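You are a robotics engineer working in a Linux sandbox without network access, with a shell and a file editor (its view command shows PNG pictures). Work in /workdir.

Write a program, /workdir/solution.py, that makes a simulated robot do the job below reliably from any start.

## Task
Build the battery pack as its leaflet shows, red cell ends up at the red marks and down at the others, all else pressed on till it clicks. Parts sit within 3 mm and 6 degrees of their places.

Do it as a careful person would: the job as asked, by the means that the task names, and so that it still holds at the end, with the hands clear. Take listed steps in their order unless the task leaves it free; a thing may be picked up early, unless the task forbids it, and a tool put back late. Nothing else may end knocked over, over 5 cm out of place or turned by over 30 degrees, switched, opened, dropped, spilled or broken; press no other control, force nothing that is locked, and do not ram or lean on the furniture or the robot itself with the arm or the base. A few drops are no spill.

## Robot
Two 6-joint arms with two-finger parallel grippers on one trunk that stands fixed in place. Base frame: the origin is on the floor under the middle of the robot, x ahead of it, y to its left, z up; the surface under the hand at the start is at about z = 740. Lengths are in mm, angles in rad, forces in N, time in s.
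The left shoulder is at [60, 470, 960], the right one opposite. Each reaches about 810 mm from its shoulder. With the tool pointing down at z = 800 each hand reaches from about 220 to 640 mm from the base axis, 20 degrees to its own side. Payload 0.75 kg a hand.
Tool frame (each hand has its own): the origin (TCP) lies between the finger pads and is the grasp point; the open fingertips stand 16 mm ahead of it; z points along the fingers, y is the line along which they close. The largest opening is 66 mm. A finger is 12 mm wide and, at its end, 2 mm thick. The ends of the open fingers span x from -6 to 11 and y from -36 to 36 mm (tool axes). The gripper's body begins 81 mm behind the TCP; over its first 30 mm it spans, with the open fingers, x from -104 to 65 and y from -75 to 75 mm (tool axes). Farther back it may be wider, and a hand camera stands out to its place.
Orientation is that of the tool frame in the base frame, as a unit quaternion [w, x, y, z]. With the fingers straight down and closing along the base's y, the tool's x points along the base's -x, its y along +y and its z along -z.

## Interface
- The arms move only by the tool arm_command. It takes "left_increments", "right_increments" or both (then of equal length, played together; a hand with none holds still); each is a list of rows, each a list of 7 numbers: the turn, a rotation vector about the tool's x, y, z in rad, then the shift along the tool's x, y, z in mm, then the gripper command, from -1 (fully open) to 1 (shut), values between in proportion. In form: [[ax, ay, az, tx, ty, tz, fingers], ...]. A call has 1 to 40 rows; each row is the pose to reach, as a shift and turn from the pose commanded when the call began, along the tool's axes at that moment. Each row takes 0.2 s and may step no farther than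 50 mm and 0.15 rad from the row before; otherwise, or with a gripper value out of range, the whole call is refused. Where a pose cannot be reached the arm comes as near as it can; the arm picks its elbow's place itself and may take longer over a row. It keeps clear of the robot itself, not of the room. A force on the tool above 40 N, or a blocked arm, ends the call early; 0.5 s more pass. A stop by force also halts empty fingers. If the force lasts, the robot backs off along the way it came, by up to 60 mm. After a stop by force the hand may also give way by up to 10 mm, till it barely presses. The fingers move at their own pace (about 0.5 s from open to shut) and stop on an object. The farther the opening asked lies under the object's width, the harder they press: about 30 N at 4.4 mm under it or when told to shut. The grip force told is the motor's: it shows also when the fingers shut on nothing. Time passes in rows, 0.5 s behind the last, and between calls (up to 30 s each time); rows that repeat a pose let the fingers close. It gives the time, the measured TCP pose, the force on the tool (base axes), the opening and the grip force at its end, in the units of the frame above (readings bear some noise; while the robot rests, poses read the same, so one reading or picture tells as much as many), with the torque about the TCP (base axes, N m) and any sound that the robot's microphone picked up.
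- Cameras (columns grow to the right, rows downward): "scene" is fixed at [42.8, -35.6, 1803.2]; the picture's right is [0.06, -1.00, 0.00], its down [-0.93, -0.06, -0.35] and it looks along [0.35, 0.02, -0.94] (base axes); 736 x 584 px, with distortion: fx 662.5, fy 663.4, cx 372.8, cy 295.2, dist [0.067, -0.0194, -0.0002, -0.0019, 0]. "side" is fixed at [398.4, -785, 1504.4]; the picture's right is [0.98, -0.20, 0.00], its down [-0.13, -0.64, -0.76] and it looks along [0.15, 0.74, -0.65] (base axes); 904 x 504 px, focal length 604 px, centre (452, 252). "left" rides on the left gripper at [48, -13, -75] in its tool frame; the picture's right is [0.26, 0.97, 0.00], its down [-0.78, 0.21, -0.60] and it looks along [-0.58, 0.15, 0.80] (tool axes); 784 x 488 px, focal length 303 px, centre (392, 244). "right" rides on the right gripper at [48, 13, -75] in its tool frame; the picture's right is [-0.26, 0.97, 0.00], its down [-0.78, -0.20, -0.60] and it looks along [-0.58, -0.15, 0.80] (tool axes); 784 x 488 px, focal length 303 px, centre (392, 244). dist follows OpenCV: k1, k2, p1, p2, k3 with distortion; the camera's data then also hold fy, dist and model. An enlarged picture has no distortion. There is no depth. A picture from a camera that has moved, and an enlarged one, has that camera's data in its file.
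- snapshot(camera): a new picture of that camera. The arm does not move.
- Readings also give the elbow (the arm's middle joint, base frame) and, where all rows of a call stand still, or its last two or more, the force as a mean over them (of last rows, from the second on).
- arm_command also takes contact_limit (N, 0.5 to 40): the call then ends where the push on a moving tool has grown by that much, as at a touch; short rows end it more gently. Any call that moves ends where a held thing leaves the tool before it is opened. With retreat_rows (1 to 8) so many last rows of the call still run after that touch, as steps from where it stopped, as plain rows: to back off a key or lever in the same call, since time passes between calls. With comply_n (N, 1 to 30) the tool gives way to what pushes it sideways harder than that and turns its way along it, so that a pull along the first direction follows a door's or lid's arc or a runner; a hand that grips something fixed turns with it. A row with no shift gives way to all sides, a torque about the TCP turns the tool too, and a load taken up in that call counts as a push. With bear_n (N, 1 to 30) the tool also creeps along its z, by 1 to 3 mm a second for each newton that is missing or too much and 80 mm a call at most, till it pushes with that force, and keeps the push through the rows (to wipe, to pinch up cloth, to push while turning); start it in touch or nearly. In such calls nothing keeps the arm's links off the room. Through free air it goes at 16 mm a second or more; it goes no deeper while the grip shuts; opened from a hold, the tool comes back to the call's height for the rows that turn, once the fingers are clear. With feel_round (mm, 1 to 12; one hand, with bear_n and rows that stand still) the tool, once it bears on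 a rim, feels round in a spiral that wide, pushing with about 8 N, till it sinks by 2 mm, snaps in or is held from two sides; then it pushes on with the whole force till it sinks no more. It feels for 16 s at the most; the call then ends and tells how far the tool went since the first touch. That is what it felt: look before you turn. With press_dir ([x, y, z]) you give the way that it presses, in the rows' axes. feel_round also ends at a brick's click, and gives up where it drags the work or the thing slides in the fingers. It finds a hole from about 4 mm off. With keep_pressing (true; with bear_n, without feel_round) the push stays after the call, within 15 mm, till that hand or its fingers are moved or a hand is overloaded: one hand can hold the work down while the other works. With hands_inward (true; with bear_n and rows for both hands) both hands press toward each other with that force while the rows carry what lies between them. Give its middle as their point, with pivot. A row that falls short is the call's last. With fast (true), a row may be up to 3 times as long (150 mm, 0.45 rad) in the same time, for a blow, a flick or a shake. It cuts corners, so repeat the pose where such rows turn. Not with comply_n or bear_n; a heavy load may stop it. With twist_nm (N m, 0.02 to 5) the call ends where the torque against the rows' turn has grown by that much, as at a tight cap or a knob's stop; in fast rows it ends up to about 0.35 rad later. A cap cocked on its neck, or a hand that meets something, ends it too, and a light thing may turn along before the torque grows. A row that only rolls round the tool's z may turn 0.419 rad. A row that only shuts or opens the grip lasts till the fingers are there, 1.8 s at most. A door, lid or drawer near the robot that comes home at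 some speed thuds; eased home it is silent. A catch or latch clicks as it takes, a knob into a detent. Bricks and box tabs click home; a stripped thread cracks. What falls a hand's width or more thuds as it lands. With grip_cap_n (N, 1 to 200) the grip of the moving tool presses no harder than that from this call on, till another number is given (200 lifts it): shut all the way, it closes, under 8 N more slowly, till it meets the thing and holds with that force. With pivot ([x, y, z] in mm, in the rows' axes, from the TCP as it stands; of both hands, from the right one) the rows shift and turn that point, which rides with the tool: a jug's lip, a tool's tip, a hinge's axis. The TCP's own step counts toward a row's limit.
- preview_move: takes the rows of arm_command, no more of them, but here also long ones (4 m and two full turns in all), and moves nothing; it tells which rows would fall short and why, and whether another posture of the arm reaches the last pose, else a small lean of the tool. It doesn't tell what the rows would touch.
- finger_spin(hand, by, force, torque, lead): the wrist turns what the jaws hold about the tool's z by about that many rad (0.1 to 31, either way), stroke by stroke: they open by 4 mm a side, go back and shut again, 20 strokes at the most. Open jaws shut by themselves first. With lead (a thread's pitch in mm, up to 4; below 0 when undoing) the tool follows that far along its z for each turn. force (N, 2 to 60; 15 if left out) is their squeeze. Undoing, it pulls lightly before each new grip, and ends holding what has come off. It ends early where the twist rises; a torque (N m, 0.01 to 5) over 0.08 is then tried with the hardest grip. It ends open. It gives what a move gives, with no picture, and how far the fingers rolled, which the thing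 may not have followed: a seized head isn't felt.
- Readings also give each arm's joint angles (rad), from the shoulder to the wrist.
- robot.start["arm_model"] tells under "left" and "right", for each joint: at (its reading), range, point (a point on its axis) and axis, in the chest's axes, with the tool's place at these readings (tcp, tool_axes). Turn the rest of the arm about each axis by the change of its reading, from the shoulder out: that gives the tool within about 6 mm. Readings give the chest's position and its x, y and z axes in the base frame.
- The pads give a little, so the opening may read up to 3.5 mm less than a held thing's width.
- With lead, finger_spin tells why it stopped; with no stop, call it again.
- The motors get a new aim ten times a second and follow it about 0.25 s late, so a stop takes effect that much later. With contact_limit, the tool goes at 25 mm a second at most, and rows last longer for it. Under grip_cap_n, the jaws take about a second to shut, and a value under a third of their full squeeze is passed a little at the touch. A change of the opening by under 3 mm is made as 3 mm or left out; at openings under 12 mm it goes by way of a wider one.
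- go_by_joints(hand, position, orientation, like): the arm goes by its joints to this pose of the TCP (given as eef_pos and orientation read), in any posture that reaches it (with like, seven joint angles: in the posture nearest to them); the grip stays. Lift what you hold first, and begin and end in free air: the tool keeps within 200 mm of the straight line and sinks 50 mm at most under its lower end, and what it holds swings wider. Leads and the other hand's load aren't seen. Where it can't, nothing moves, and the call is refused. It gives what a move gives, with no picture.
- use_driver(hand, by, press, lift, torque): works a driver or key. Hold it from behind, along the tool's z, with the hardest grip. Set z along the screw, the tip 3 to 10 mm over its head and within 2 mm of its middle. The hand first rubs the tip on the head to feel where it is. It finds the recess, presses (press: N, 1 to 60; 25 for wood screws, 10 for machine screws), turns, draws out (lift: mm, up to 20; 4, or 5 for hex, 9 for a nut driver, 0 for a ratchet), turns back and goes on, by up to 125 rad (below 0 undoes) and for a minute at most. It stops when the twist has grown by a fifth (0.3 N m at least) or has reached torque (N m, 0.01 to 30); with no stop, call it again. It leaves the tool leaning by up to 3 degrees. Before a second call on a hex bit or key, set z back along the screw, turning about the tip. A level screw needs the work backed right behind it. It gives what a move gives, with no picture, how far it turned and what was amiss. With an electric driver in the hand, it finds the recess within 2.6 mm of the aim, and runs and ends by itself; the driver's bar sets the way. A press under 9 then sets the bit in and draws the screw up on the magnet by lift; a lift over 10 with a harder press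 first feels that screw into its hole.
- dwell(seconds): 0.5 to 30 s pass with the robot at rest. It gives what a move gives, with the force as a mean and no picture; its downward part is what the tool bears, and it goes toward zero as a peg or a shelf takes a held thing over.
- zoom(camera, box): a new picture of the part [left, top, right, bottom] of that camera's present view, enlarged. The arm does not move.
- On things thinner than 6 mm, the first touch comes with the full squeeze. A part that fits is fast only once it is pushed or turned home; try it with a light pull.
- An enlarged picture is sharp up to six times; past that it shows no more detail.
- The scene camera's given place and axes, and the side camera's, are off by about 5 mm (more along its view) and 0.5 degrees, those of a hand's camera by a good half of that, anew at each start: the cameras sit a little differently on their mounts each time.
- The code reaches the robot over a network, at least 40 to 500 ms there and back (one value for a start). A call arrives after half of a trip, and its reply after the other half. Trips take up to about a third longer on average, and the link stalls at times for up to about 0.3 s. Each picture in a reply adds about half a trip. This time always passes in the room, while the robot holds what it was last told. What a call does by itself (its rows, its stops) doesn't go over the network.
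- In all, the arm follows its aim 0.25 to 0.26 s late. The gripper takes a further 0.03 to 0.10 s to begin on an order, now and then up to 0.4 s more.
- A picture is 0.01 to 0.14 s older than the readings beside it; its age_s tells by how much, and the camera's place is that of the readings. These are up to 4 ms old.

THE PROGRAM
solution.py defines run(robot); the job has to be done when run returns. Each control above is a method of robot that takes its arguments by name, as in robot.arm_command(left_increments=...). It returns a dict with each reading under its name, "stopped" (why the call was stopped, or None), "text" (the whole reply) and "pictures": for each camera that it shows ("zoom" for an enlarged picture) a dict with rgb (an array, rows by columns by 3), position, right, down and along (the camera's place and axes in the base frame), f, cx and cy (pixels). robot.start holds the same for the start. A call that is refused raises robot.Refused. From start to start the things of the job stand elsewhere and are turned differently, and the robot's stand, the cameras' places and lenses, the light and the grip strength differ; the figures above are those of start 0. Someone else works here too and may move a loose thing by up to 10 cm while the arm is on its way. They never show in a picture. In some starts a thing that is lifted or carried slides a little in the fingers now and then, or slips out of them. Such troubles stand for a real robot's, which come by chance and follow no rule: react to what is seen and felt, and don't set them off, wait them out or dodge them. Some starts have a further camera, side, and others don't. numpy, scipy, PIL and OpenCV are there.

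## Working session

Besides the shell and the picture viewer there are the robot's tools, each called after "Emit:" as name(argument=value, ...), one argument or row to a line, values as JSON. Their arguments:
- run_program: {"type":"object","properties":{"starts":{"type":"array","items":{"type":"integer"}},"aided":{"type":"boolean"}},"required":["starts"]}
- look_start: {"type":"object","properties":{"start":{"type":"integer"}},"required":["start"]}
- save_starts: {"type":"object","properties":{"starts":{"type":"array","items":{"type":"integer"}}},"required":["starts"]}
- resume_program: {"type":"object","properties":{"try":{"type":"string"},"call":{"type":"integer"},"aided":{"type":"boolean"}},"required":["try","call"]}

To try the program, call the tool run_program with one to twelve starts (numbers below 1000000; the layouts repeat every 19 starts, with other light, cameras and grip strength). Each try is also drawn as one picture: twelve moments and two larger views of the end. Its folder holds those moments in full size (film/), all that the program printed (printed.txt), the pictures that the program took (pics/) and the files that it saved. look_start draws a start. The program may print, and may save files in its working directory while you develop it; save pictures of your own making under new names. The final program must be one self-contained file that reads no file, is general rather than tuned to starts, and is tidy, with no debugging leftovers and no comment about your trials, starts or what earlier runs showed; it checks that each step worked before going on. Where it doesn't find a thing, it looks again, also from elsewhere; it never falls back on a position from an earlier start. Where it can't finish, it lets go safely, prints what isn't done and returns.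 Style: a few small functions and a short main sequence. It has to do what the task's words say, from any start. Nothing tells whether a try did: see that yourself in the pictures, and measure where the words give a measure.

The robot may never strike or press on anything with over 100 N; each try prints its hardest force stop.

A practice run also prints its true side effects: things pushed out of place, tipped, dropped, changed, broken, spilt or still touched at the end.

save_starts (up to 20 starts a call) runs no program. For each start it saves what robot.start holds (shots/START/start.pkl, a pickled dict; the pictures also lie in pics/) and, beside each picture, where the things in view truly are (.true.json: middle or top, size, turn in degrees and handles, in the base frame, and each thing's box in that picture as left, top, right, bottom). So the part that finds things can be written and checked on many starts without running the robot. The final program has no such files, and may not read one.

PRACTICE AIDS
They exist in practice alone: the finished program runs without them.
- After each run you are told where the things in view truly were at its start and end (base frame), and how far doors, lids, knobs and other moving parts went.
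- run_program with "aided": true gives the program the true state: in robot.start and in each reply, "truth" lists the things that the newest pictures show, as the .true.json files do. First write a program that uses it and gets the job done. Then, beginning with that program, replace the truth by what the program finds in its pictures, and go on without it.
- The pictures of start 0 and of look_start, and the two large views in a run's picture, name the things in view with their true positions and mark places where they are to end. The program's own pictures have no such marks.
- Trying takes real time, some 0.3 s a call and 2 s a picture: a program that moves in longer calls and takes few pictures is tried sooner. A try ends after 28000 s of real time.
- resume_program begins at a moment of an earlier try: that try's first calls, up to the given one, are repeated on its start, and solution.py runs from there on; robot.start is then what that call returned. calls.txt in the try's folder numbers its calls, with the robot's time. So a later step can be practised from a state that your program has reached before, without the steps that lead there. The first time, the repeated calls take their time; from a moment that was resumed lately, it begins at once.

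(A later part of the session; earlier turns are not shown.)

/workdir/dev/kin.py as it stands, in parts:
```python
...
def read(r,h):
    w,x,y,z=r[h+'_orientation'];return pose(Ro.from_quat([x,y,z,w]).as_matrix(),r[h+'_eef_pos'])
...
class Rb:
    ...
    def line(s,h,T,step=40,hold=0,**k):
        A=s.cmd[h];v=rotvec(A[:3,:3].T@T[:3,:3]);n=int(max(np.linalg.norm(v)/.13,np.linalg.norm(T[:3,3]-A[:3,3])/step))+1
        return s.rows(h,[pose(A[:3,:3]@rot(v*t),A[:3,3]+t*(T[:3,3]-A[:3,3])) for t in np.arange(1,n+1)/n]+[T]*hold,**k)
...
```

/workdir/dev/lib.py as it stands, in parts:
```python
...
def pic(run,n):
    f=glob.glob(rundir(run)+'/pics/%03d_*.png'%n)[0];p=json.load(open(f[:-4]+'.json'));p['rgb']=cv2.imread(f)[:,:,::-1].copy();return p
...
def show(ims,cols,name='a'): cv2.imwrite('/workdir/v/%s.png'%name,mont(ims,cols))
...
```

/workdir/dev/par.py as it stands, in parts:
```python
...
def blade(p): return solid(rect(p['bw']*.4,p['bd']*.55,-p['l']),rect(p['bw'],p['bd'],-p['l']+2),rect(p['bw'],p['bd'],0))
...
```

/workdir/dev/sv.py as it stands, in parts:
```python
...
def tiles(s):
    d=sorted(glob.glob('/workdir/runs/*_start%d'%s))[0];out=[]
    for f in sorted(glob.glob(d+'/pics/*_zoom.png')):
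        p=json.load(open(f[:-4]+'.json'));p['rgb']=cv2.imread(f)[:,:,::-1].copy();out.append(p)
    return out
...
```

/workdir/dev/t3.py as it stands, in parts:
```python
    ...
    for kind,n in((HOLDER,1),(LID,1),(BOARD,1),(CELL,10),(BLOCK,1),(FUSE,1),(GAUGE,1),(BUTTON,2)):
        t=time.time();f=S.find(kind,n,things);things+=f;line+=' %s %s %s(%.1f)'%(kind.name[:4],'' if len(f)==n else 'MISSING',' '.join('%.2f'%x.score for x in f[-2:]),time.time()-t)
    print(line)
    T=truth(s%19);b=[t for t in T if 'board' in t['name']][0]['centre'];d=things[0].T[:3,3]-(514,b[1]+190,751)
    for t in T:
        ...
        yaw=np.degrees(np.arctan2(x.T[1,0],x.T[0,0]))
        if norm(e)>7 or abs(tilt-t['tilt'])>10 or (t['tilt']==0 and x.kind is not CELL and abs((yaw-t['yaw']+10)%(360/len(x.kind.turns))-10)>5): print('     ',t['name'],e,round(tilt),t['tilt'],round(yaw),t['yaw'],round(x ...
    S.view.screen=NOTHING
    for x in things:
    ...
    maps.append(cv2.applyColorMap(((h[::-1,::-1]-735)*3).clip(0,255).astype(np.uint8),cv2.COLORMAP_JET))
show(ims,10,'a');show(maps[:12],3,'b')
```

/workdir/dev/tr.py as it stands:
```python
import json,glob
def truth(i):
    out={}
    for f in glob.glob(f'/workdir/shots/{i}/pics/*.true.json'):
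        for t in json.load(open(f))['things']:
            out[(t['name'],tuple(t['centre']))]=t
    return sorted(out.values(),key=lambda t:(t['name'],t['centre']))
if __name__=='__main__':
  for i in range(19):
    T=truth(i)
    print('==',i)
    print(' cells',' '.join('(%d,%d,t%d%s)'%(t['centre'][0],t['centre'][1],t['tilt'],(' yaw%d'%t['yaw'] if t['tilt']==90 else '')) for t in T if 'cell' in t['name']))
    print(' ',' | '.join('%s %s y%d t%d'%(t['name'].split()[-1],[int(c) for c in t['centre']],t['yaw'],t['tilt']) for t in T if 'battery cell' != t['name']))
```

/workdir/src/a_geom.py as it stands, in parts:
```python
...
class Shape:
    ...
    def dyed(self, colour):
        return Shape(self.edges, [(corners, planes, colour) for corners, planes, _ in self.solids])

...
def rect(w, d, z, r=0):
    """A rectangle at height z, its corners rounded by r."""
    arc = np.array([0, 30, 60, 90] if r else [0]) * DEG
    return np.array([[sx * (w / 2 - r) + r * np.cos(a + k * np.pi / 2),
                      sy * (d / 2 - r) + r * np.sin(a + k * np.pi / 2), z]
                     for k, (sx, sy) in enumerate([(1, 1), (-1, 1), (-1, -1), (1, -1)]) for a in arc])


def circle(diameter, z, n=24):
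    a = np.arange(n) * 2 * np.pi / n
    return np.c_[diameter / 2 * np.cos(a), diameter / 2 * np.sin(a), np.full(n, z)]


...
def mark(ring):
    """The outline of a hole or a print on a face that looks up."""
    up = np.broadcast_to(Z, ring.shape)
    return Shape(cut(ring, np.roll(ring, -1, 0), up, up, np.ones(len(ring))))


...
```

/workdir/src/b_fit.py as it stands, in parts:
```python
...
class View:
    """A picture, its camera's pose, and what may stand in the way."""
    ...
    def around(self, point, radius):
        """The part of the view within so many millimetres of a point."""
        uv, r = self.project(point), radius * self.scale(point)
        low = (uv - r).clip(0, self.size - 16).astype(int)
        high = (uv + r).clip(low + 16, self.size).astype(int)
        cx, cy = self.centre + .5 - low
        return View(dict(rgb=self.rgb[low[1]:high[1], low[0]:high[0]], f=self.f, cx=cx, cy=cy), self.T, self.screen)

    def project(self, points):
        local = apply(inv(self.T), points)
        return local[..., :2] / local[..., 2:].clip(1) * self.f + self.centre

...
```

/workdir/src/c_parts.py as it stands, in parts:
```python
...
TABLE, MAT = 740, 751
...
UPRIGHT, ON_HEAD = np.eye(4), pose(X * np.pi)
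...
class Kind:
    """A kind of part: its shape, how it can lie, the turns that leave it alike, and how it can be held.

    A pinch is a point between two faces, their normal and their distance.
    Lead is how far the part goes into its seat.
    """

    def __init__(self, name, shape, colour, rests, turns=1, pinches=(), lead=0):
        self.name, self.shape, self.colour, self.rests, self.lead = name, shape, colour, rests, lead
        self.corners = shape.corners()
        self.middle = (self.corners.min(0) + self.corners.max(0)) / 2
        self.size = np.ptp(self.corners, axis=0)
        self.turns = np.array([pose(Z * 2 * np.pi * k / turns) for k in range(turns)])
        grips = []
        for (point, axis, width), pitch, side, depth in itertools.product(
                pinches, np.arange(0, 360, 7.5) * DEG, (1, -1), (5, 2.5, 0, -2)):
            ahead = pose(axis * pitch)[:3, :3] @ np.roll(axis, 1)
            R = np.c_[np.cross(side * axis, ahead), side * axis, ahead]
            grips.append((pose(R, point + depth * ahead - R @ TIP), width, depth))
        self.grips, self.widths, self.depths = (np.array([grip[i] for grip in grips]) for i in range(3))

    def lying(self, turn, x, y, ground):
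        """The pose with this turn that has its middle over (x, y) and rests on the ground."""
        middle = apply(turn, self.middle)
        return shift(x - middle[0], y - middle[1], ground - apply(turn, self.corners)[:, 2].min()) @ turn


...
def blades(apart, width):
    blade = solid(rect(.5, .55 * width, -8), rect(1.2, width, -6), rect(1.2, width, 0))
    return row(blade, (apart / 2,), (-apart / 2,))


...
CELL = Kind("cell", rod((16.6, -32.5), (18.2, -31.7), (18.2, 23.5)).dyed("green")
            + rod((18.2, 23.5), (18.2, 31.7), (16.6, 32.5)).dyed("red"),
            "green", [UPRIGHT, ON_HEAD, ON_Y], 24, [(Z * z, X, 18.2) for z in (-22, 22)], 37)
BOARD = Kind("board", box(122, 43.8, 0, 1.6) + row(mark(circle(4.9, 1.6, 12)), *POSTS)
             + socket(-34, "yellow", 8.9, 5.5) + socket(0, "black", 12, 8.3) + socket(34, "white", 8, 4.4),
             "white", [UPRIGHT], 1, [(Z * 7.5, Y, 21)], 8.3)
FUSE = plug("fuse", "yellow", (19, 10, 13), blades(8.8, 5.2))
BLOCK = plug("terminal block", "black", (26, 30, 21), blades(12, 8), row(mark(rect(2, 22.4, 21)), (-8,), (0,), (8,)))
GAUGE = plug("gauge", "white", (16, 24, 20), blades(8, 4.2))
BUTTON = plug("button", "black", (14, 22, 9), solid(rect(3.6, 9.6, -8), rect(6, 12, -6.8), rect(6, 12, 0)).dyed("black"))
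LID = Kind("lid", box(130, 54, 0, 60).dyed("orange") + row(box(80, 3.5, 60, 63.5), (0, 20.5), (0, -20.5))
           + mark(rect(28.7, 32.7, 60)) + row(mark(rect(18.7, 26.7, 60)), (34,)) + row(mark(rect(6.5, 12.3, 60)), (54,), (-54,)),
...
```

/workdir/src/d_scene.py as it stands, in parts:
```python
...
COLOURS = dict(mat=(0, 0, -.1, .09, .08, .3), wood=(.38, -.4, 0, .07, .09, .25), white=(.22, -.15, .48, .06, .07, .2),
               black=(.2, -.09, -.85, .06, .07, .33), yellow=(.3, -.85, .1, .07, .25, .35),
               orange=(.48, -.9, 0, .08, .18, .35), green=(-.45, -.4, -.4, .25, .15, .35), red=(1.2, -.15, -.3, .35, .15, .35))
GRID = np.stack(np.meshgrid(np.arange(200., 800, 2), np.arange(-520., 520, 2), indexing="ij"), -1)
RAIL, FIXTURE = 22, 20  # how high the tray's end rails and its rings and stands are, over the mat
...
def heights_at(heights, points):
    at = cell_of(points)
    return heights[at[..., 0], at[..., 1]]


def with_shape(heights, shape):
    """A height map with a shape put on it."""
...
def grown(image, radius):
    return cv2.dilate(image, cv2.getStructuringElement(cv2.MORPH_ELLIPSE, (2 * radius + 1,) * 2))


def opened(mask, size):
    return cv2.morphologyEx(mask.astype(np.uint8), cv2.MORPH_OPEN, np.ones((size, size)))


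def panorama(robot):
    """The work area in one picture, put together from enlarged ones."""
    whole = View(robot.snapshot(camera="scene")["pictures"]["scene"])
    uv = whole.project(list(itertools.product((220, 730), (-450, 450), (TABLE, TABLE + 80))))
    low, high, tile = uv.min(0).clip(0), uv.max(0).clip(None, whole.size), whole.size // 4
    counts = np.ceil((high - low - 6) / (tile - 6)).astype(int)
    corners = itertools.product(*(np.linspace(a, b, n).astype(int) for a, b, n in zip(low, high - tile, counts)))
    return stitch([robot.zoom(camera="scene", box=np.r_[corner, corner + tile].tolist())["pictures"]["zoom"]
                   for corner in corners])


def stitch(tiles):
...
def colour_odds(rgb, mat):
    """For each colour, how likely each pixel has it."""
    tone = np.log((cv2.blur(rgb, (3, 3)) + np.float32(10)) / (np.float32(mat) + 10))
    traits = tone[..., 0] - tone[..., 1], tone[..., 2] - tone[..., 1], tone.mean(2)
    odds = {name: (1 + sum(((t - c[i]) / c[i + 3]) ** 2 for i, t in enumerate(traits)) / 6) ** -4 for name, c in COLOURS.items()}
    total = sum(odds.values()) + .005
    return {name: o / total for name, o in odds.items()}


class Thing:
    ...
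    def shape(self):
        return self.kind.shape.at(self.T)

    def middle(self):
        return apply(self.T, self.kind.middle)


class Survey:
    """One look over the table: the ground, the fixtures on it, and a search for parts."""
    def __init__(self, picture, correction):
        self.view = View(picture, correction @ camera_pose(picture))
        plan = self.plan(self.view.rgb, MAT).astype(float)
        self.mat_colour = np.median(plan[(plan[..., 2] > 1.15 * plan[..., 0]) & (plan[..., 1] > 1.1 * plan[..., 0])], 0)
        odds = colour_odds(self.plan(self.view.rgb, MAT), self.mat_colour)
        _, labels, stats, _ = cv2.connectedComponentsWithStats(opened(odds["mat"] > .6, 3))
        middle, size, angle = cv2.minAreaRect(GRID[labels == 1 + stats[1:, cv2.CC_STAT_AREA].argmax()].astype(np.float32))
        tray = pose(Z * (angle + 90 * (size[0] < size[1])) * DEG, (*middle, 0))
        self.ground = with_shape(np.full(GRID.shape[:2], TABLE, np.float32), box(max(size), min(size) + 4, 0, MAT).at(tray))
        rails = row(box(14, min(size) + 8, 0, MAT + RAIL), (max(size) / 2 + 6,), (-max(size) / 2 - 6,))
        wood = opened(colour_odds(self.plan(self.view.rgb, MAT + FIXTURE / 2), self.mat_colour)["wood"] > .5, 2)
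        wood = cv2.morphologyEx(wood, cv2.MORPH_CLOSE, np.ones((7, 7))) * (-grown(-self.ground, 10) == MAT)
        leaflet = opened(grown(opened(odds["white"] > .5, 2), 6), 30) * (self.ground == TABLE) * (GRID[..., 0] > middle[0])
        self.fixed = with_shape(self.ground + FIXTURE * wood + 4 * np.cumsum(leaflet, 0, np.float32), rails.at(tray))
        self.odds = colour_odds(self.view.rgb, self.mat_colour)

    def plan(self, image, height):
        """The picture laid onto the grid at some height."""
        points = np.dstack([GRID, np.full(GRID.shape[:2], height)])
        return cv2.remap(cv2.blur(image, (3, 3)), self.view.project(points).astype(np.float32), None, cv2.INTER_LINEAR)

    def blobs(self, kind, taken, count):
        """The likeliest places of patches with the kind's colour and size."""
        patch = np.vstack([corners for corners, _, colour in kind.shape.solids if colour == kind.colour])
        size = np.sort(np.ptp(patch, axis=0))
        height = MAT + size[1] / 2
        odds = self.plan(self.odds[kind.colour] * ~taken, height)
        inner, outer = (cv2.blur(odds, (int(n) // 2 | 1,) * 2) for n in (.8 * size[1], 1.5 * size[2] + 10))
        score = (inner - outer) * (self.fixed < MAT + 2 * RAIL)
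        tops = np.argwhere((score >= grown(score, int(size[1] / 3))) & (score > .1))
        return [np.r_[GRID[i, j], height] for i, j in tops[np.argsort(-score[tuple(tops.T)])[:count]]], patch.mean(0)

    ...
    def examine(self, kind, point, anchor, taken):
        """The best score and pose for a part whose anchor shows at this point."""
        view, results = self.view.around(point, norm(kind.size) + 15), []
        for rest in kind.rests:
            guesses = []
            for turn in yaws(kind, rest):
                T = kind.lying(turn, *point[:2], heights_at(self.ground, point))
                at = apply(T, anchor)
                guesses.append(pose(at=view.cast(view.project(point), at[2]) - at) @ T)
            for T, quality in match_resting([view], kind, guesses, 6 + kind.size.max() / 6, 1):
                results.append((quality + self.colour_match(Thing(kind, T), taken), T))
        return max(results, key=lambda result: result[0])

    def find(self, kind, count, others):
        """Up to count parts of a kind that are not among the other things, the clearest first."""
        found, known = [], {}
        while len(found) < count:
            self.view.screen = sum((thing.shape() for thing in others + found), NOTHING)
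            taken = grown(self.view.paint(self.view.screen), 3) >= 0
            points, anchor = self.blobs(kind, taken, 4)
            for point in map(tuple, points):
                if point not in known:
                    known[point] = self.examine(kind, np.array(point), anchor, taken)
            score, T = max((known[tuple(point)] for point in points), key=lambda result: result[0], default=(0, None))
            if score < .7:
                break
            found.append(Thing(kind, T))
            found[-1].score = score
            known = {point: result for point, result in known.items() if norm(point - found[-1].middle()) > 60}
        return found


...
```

```bash
cd /workdir && python - <<'E'
s=open('src/d_scene.py').read()
s=s.replace('''black=(.2, -.09, -.85, .06, .07, .33), yellow=(.3, -.85, .1, .07, .25, .35),
               orange=(.48, -.9, 0, .08, .18, .35), green''','''black=(.2, -.09, -.85, .06, .07, .33), yellow=(.38, -.88, .05, .12, .2, .4),
               green''')
s=s.replace("tone.mean(2)\n","tone.mean(2).clip(-1)\n")
s=s.replace("6 + kind.size.max() / 6, 1)","5 + kind.size.max() / 3, 1)")
s=s.replace("heights_at(self.ground, point))","heights_at(self.ground, point) + kind.stand)")
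open('src/d_scene.py','w').write(s)
s=open('src/c_parts.py').read()
s=s.replace('"orange"','"yellow"').replace('''"white", [UPRIGHT], 1, [(Z * 7.5, Y, 21)], 8.3)''','''"yellow", [UPRIGHT], 1, [(Z * 7.5, Y, 21)], 8.3, 10)''')
s=s.replace('''lead=0):
        self.name, self.shape, self.colour, self.rests, self.lead = name, shape, colour, rests, lead
''','''lead=0, stand=0):
        self.name, self.shape, self.colour, self.rests = name, shape, colour, rests
        self.lead, self.stand = lead, stand
''').replace("Lead is how far the part goes into its seat.","Lead is how far the part goes into its seat, stand how high the tray holds it.")
open('src/c_parts.py','w').write(s)
s=open('dev/t3.py').read()
s=s.replace("line+=' %s %s %s(%.1f)'%(kind.name[:4],'' if len(f)==n else 'MISSING',' '.join('%.2f'%x.score for x in f[-2:]),time.time()-t)","line+=' %s%s %s'%(kind.name[:2],'' if len(f)==n else 'MISSING',' '.join('%.2f'%x.score for x in f[-1:]))")
s=s.replace("    print(line)\n","").replace("if norm(e)>7 or","if norm(e)>11 or").replace("print('     ',t['name'],e,round(tilt),t['tilt'],round(yaw),t['yaw'],round(x.score,2))","line+=' | %s %.0f t%d'%(t['name'].split()[-1],norm(e),tilt)")
s=s.replace("    S.view.screen=NOTHING","    print(line[:200]);S.view.screen=NOTHING;pickle.dump([(x.kind.name,x.T) for x in things],open('/workdir/dev/things%d.pkl'%s,'wb'))").replace("show(ims,10,'a');show(maps[:12],3,'b')","show(ims,10,'a%s'%sys.argv[1]);show(maps[:6],3,'b%s'%sys.argv[1])")
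open('dev/t3.py','w').write(s)
E
cd dev; export OMP_NUM_THREADS=1 OPENBLAS_NUM_THREADS=1; python t3.py $(seq 19 28) > o1 & python t3.py $(seq 29 37) > o2; wait; cat o1 o2; python -c "
import cv2,numpy as np
cv2.imwrite('/workdir/v/a.png',np.vstack([cv2.imread('/workdir/v/a19.png'),cv2.imread('/workdir/v/a29.png')]))"
```

```text
19 (0.8) ho 1.49 li 1.25 bo 1.48 ce 1.05 te 0.70 fu 1.56 ga 1.38 bu 1.35 | block 379 t89
20 (0.5) ho 1.42 li 1.32 bo 1.47 ce 0.96 te 0.82 fu 1.55 ga 1.77 bu 1.25 | gauge 10 t1 | block 570 t179
21 (0.6) ho 1.52 li 1.33 bo 1.52 ce 1.04 te 0.94 fu 1.66 ga 1.72 bu 1.34 | block 591 t177
22 (0.6) ho 1.46 li 1.21 bo 1.48 ce 1.06 te 0.71 fu 1.72 ga 0.99 bu 1.12 | gauge 10 t90 | block 430 t90
23 (0.6) ho 1.51 li 1.25 bo 1.50 ce 0.99 te 0.74 fu 1.65 ga 1.59 bu 1.44 | block 529 t89
24 (0.6) ho 1.41 li 1.37 bo 1.55 ce 0.99 teMISSING  fu 1.61 ga 1.00 bu 1.22 | gauge 9 t0
25 (0.6) ho 1.44 li 1.42 bo 1.53 ce 1.04 te 0.86 fu 1.58 ga 1.56 bu 1.52 | block 661 t178
26 (0.6) ho 1.45 li 1.30 bo 1.56 ce 1.06 te 1.57 fu 1.68 ga 1.39 bu 1.51
27 (1.0) ho 1.51 li 1.37 bo 1.51 ce 1.04 te 0.82 fu 1.38 ga 1.57 bu 1.33 | block 681 t90
28 (0.8) ho 1.48 li 1.22 bo 1.44 ce 1.00 te 1.32 fu 0.98 ga 1.68 bu 1.24 | fuse 445 t0 | button 174 t90
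29 (0.7) ho 1.43 li 1.37 bo 1.53 ce 1.01 te 0.72 fu 1.44 ga 1.54 bu 1.39 | block 461 t179
30 (0.7) ho 1.44 li 1.18 bo 1.38 ce 1.02 te 1.28 fu 1.65 ga 1.62 bu 0.80
31 (0.4) ho 1.45 li 1.33 bo 1.46 ce 0.99 te 0.85 fu 1.70 ga 1.54 bu 1.27 | block 541 t179
32 (0.9) ho 1.46 li 1.28 bo 1.59 ce 1.06 te 1.55 fu 1.77 ga 1.63 bu 1.42 | button 7 t0
33 (0.6) ho 1.47 li 1.23 bo 1.59 ce 1.05 te 1.48 fu 1.66 ga 1.55 bu 1.37
34 (0.6) ho 1.45 li 1.29 bo 1.51 ce 1.03 te 1.52 fu 1.50 ga 1.72 bu 1.25 | gauge 6 t1
35 (0.5) ho 1.47 li 1.39 bo 1.54 ce 1.07 te 0.71 fu 1.62 ga 1.78 bu 0.92 | cell 11 t178 | button 179 t90 | block 269 t89
36 (0.7) ho 1.43 li 1.37 bo 1.59 ce 1.04 te 0.82 fu 1.57 ga 1.51 bu 1.50 | block 575 t89
37 (0.9) ho 1.43 li 1.34 bo 1.62 ce 1.04 te 0.87 fu 1.69 ga 1.38 bu 1.46 | block 669 t89
```

View /workdir/v/a.png

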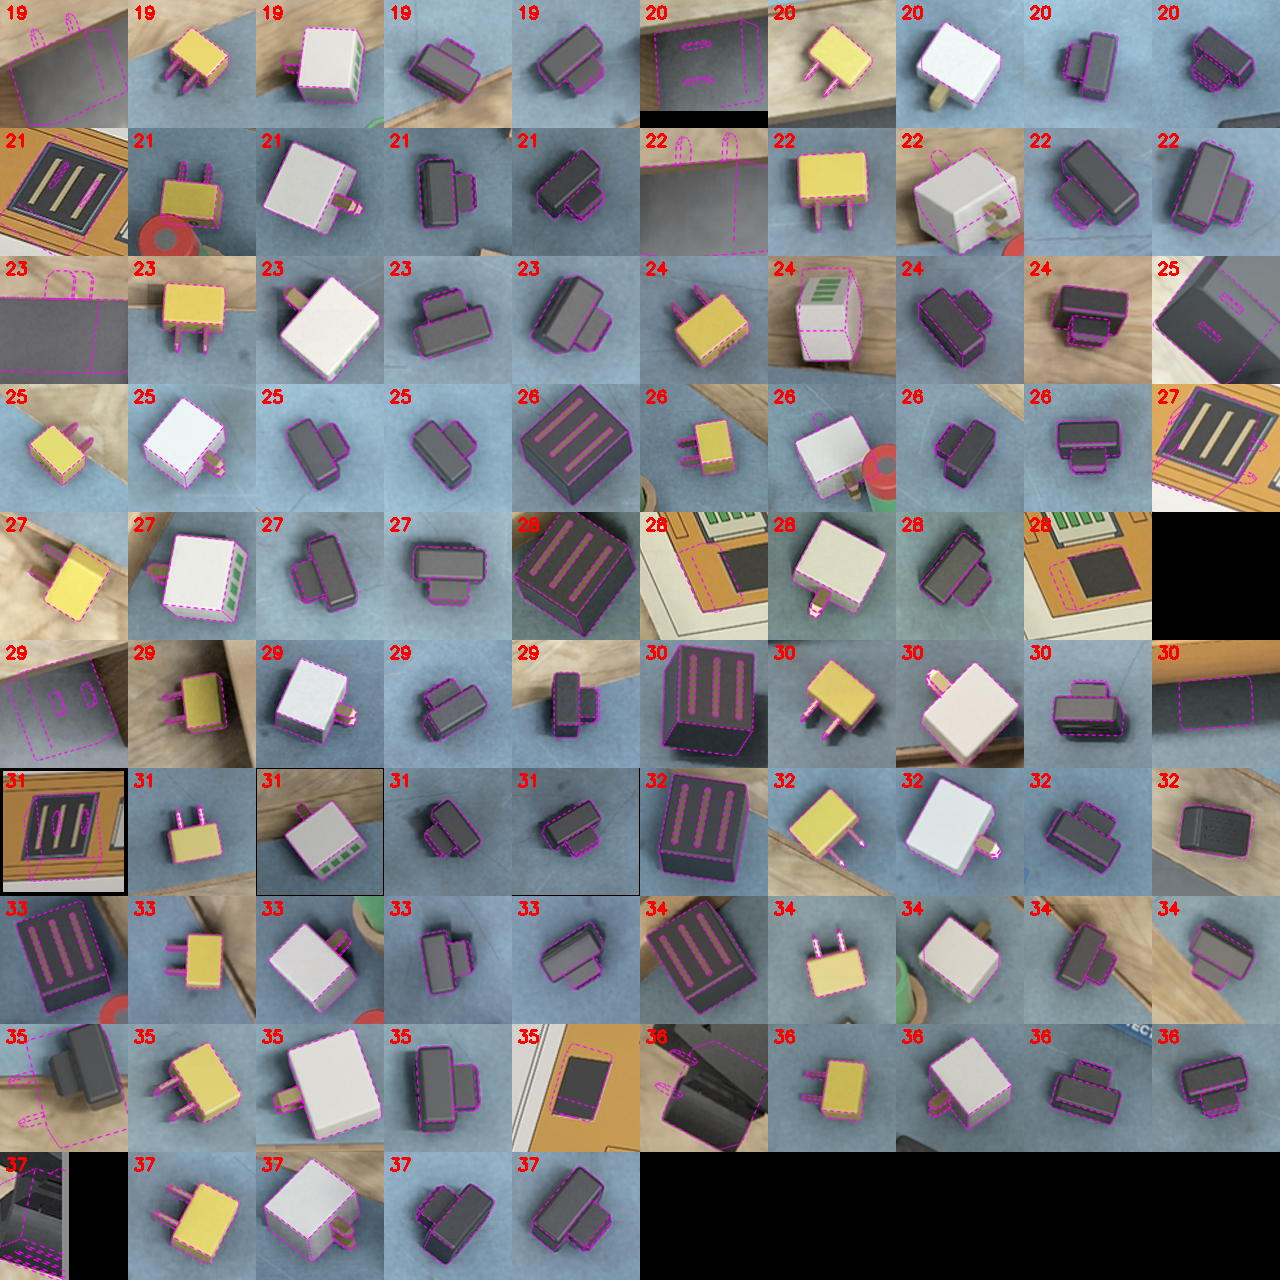

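View /workdir/v/b19.png

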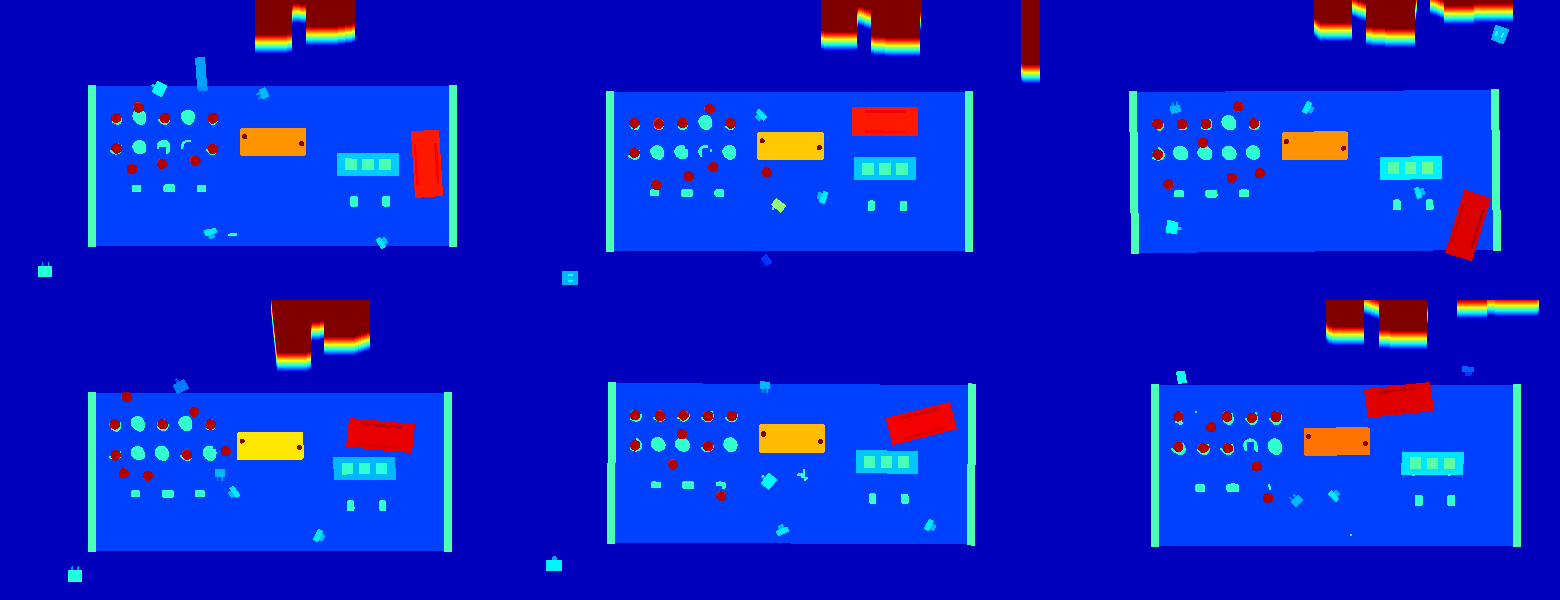

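```bash
cd /workdir/dev && cat > t4.py <<'E'
from sv import *
ims=[]
for n in (22,34,40,46,9,15): ims.append(cv2.resize(pic(5,n)['rgb'][:,:,::-1],None,fx=.5,fy=.5,interpolation=cv2.INTER_AREA))
v=View(stitch(tiles(24)));ims.append(cv2.resize(v.around([637,230,755],25).rgb[:,:,::-1],(244,244),interpolation=cv2.INTER_CUBIC))
v=View(stitch(tiles(28)));ims.append(cv2.resize(v.around([700,-330,751],70).rgb[:,:,::-1],(392,392),interpolation=cv2.INTER_CUBIC)[60:304])
show(ims,4)
E
python t4.py
```

```text
(no output)
```

View /workdir/v/a.png

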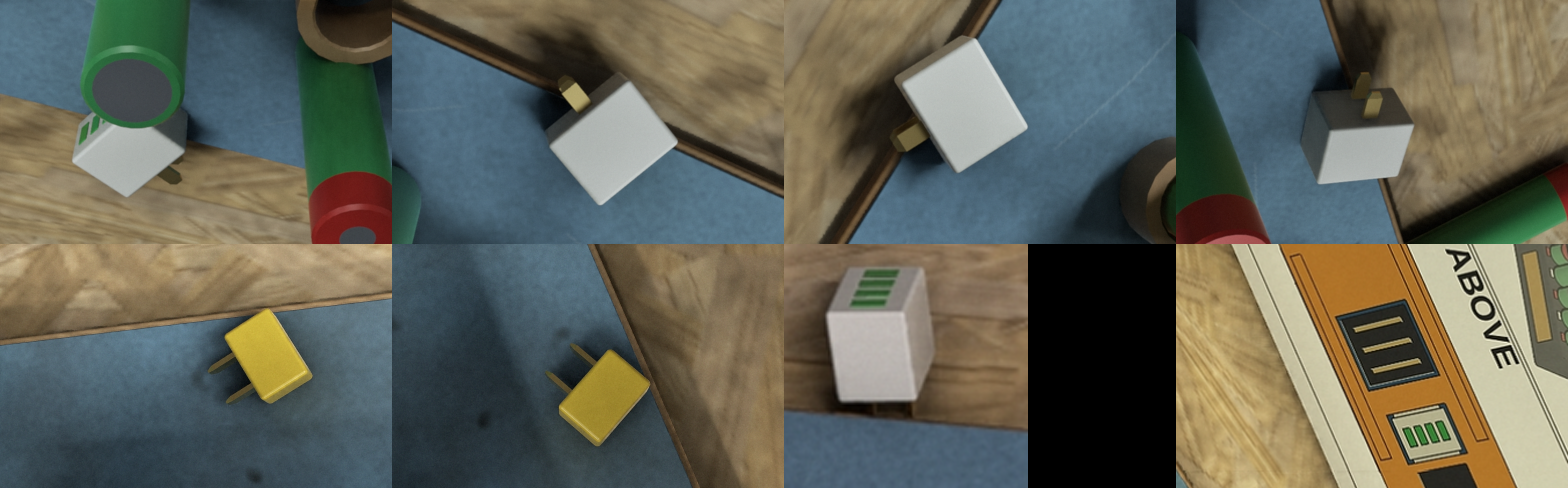

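```bash
cd /workdir && python - <<'E'
s=open('src/d_scene.py').read()
old=s[s.index("        leaflet = opened("):s.index("        self.odds = colour_odds(self.view")]
s=s.replace(old,'''        leaflet = hull_of(opened(odds["white"] > .5, 2) * (self.ground == TABLE) * (GRID[..., 0] > middle[0]), 400)
        self.fixed = with_shape(self.ground + FIXTURE * wood + 4 * np.cumsum(leaflet, 0, np.float32), rails.at(tray))
        dark = (odds["black"] + odds["mat"] > .4) & (self.ground == TABLE)
        self.table = (leaflet + opened(dark, 20) == 0) & (abs(GRID[..., 1] - middle[1]) < max(size) / 2 + 110)
''')
s=s.replace('''def panorama(robot):''','''def hull_of(mask, least):
    """The convex hull round all patches of a mask that have so many pixels."""
    _, labels, stats, _ = cv2.connectedComponentsWithStats(mask)
    points = cv2.findNonZero(mask * (stats[labels, cv2.CC_STAT_AREA] >= least))
    return np.zeros_like(mask) if points is None else cv2.fillConvexPoly(np.zeros_like(mask), cv2.convexHull(points), 1)


def panorama(robot):''')
s=s.replace("~taken, height)\n","~taken, height) * self.table\n").replace("score = (inner - outer) * (self.fixed < MAT + 2 * RAIL)","score = inner - outer")
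s=s.replace("self.blobs(kind, taken, 4)","self.blobs(kind, taken, 5)")
s=s.replace('''        return [np.r_[GRID[i, j], height] for i, j in tops[np.argsort(-score[tuple(tops.T)])[:count]]], patch.mean(0)''','''        tops = tops[np.argsort(-score[tuple(tops.T)])[:count]]
        return [np.r_[GRID[i, j], height] for i, j in tops if score[i, j] > score.max() / 3], patch.mean(0)''')
open('src/d_scene.py','w').write(s)
s=open('src/c_parts.py').read()
s=s.replace('''blades(8, 4.2))''','''blades(8, 4.2), row(mark(rect(7.2, 3, 20)), *[(0, y) for y in (-6.9, -2.3, 2.3, 6.9)]))''')
s=s.replace("return row(blade, (apart / 2,), (-apart / 2,))",'return row(blade.dyed("wood"), (apart / 2,), (-apart / 2,))')
s=s.replace('''(16.6, 32.5)).dyed("red"),''','''(16.6, 32.5)).dyed("red") + mark(circle(13.2, 32.5)).at(ON_HEAD),''')
open('src/c_parts.py','w').write(s)
E
cd dev; cat > t3.sh <<'E'
export OMP_NUM_THREADS=1 OPENBLAS_NUM_THREADS=1; python t3.py $(seq 19 28) > o1 & python t3.py $(seq 29 37) > o2; wait; cat o1 o2; python -c "
import cv2,numpy as np
cv2.imwrite('/workdir/v/a.png',np.vstack([cv2.imread('/workdir/v/a19.png'),cv2.imread('/workdir/v/a29.png')]))"
E
time bash t3.sh
```

```text
19 (0.9) ho 1.49 li 1.25 bo 1.48 ce 1.10 te 0.74 fu 1.34 ga 1.20 bu 1.35 | block 379 t89
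20 (0.6) ho 1.42 li 1.32 bo 1.47 ce 1.13 te 1.27 fu 1.49 ga 1.46 bu 1.25
21 (0.6) ho 1.52 li 1.33 bo 1.52 ce 1.10 te 1.48 fu 1.52 ga 1.62 bu 1.34
22 (0.7) ho 1.46 li 1.21 bo 1.48 ce 1.02 te 0.75 fu 1.58 ga 1.02 bu 1.12 | gauge 9 t89 | block 430 t90
23 (0.6) ho 1.51 li 1.25 bo 1.50 ce 0.99 te 1.22 fu 1.49 ga 1.47 bu 1.44
24 (0.6) ho 1.41 li 1.37 bo 1.55 ce 0.97 te 1.42 fu 1.41 ga 0.99 bu 1.22 | gauge 9 t0
25 (0.7) ho 1.44 li 1.42 bo 1.53 ce 1.03 te 1.42 fu 1.39 ga 1.47 bu 1.52
26 (0.6) ho 1.45 li 1.30 bo 1.56 ce 1.09 te 1.57 fu 1.35 ga 1.34 bu 1.51
27 (0.9) ho 1.51 li 1.37 bo 1.51 ce 1.03 te 1.46 fu 1.26 ga 1.42 bu 1.33
28 (0.9) ho 1.48 li 1.22 bo 1.44 ce 1.03 te 1.32 fu 0.90 ga 1.55 bu 1.30
29 (0.7) ho 1.43 li 1.37 bo 1.53 ce 1.09 te 1.49 fu 1.36 ga 1.43 bu 1.39 | fuse 6 t0
30 (0.7) ho 1.44 li 1.18 bo 1.38 ce 1.05 te 1.28 fu 1.52 ga 1.52 bu 0.80 | fuse 10 t0
31 (0.4) ho 1.45 li 1.33 bo 1.46 ce 1.09 te 1.31 fu 1.49 ga 1.42 bu 1.27
32 (1.0) ho 1.46 li 1.28 bo 1.59 ce 1.07 te 1.55 fu 1.66 ga 1.51 bu 1.42 | fuse 10 t0 | button 7 t0
33 (0.7) ho 1.47 li 1.23 bo 1.59 ce 1.06 te 0.85 fu 1.40 ga 1.37 bu 1.37 | block 440 t90
34 (0.7) ho 1.45 li 1.29 bo 1.51 ce 1.04 te 1.52 fu 1.30 ga 1.21 bu 1.25 | gauge 5 t178
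35 (0.6) ho 1.47 li 1.39 bo 1.54 ce 1.07 te 1.34 fu 1.45 ga 1.62 bu 1.49 | cell 11 t178
36 (0.9) ho 1.43 li 1.37 bo 1.59 ce 1.01 te 0.74 fu 1.45 ga 1.37 bu 1.50 | fuse 9 t0 | block 575 t89
37 (0.9) ho 1.43 li 1.34 bo 1.62 ce 1.03 teMISSING  fu 1.51 ga 1.28 bu 1.46
real	3m21.166s
user	6m19.746s
sys	0m1.869s
```

```bash
cd /workdir && sed -i 's/row(blade.dyed("wood"), /row(blade, /' src/c_parts.py && cd dev && cat > t4.py <<'E'
from sv import *
from tr import truth
ims=[]
for s,n in((19,'block'),(22,'block'),(33,'block'),(36,'block'),(37,'block'),(30,None)):
    S=Survey(stitch(tiles(s)),np.eye(4));c=np.array([t for t in truth(s%19) if n in t['name']][0]['centre'] if n else (268,-160,745),float)
    u,v=S.view.project(c).astype(int);w=np.s_[v-75:v+75,u-75:u+75]
    L=np.log((cv2.blur(S.view.rgb,(3,3))[w]+10.)/(S.mat_colour+10))
    ims+=[S.view.rgb[w][:,:,::-1],(np.dstack([S.odds[k][w] for k in('mat','wood','black')])*255).astype(np.uint8)]
    taken=np.zeros(S.view.rgb.shape[:2],bool);print(s,c,[p[:2] for p in S.blobs(BLOCK if n else BUTTON,taken,12)[0] if norm(p-c)<40],heights_at(S.table,c))
show(ims,6)
E
python t4.py
```

```text
19 [313.  50. 765.] [array([316.,  58.])] True
22 [436. -32. 765.] [array([436., -10.])] True
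33 [597. 263. 765.] [array([596., 256.])] True
36 [451.  88. 765.] [array([442.,  86.])] True
37 [329. 130. 765.] [array([330., 136.])] True
30 [ 268. -160.  745.] [array([ 284., -168.])] False
```

View /workdir/v/a.png

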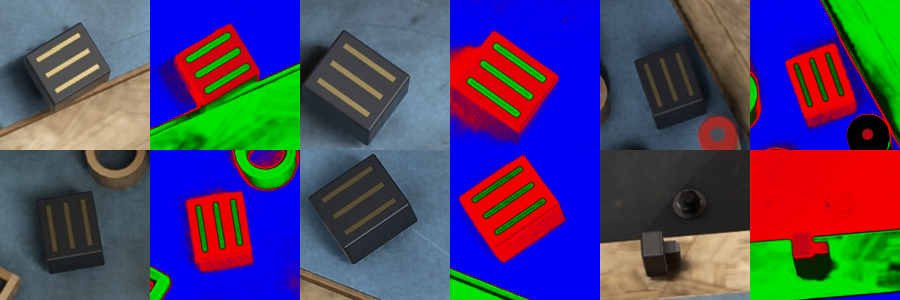

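```bash
cd /workdir && python - <<'E'
s=open('src/d_scene.py').read()
s=s.replace('''        odds = self.plan(self.odds[kind.colour] * ~taken, height) * self.table
''','''        odds = -grown(-grown(self.plan(self.odds[kind.colour] * ~taken, height) * self.table, 1), 1)
''')
s=s.replace(" for i, j in tops if score[i, j] > score.max() / 3]"," for i, j in tops]")
old=s[s.index("            points, anchor = self.blobs("):s.index("            if score < .7:")]
s=s.replace(old,'''            points, anchor = self.blobs(kind, taken, 8)
            score, T = 0, None
            for point in map(tuple, points):
                if point not in known:
                    known[point] = self.examine(kind, np.array(point), anchor, taken)
                score, T = max((score, T), known[point], key=lambda result: result[0])
                if score > 1.2:
                    break
''')
open('src/d_scene.py','w').write(s)
E
cd dev; time bash t3.sh
```

```text
19 (0.8) ho 1.49 li 1.26 bo 1.48 ce 1.10 te 1.36 fu 1.56 ga 1.32 bu 1.43
20 (0.5) ho 1.42 li 1.32 bo 1.47 ce 1.13 te 1.27 fu 1.55 ga 1.55 bu 1.37
21 (0.7) ho 1.52 li 1.33 bo 1.52 ce 1.10 te 1.48 fu 1.66 ga 1.73 bu 1.59
22 (0.7) ho 1.46 li 1.21 bo 1.48 ce 1.02 te 1.17 fu 1.72 ga 0.98 bu 1.12 | gauge 3 t89
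23 (0.5) ho 1.51 li 1.25 bo 1.50 ce 0.99 te 1.22 fu 1.65 ga 1.59 bu 1.44
24 (0.6) ho 1.41 li 1.37 bo 1.55 ce 0.97 te 1.42 fu 1.61 ga 0.99 bu 1.49 | gauge 9 t0
25 (0.7) ho 1.44 li 1.41 bo 1.53 ce 1.03 te 1.42 fu 1.58 ga 1.56 bu 1.53
26 (0.6) ho 1.45 li 1.30 bo 1.56 ce 1.09 te 1.57 fu 1.68 ga 1.46 bu 1.51
27 (0.8) ho 1.51 li 1.37 bo 1.51 ce 1.03 te 1.46 fu 1.38 ga 1.55 bu 1.33
28 (0.7) ho 1.48 li 1.22 bo 1.44 ce 1.03 te 1.33 fu 0.95 ga 1.68 bu 1.30
29 (0.7) ho 1.43 li 1.37 bo 1.53 ce 1.09 te 1.49 fu 1.44 ga 1.54 bu 1.45
30 (0.6) ho 1.44 li 1.18 bo 1.38 ce 1.05 te 1.28 fu 1.65 ga 1.62 bu 0.81
31 (0.4) ho 1.45 li 1.33 bo 1.46 ce 1.09 te 1.31 fu 1.70 ga 1.52 bu 1.27
32 (0.9) ho 1.46 li 1.28 bo 1.59 ce 1.07 te 1.55 fu 1.77 ga 1.63 bu 1.42 | button 7 t0
33 (0.7) ho 1.47 li 1.23 bo 1.59 ce 1.06 te 1.48 fu 1.66 ga 1.55 bu 1.38
34 (0.7) ho 1.45 li 1.29 bo 1.51 ce 1.04 te 1.52 fu 1.50 ga 1.43 bu 1.25 | gauge 5 t178
35 (0.6) ho 1.47 li 1.38 bo 1.54 ce 1.07 te 1.34 fu 1.62 ga 1.78 bu 1.49 | cell 11 t178
36 (0.8) ho 1.43 li 1.29 bo 1.59 ce 1.01 te 1.43 fu 1.57 ga 1.51 bu 1.52
37 (0.9) ho 1.43 li 1.34 bo 1.62 ce 1.03 te 1.59 fu 1.69 ga 1.38 bu 1.46
real	1m59.552s
user	3m33.020s
sys	0m1.633s
```

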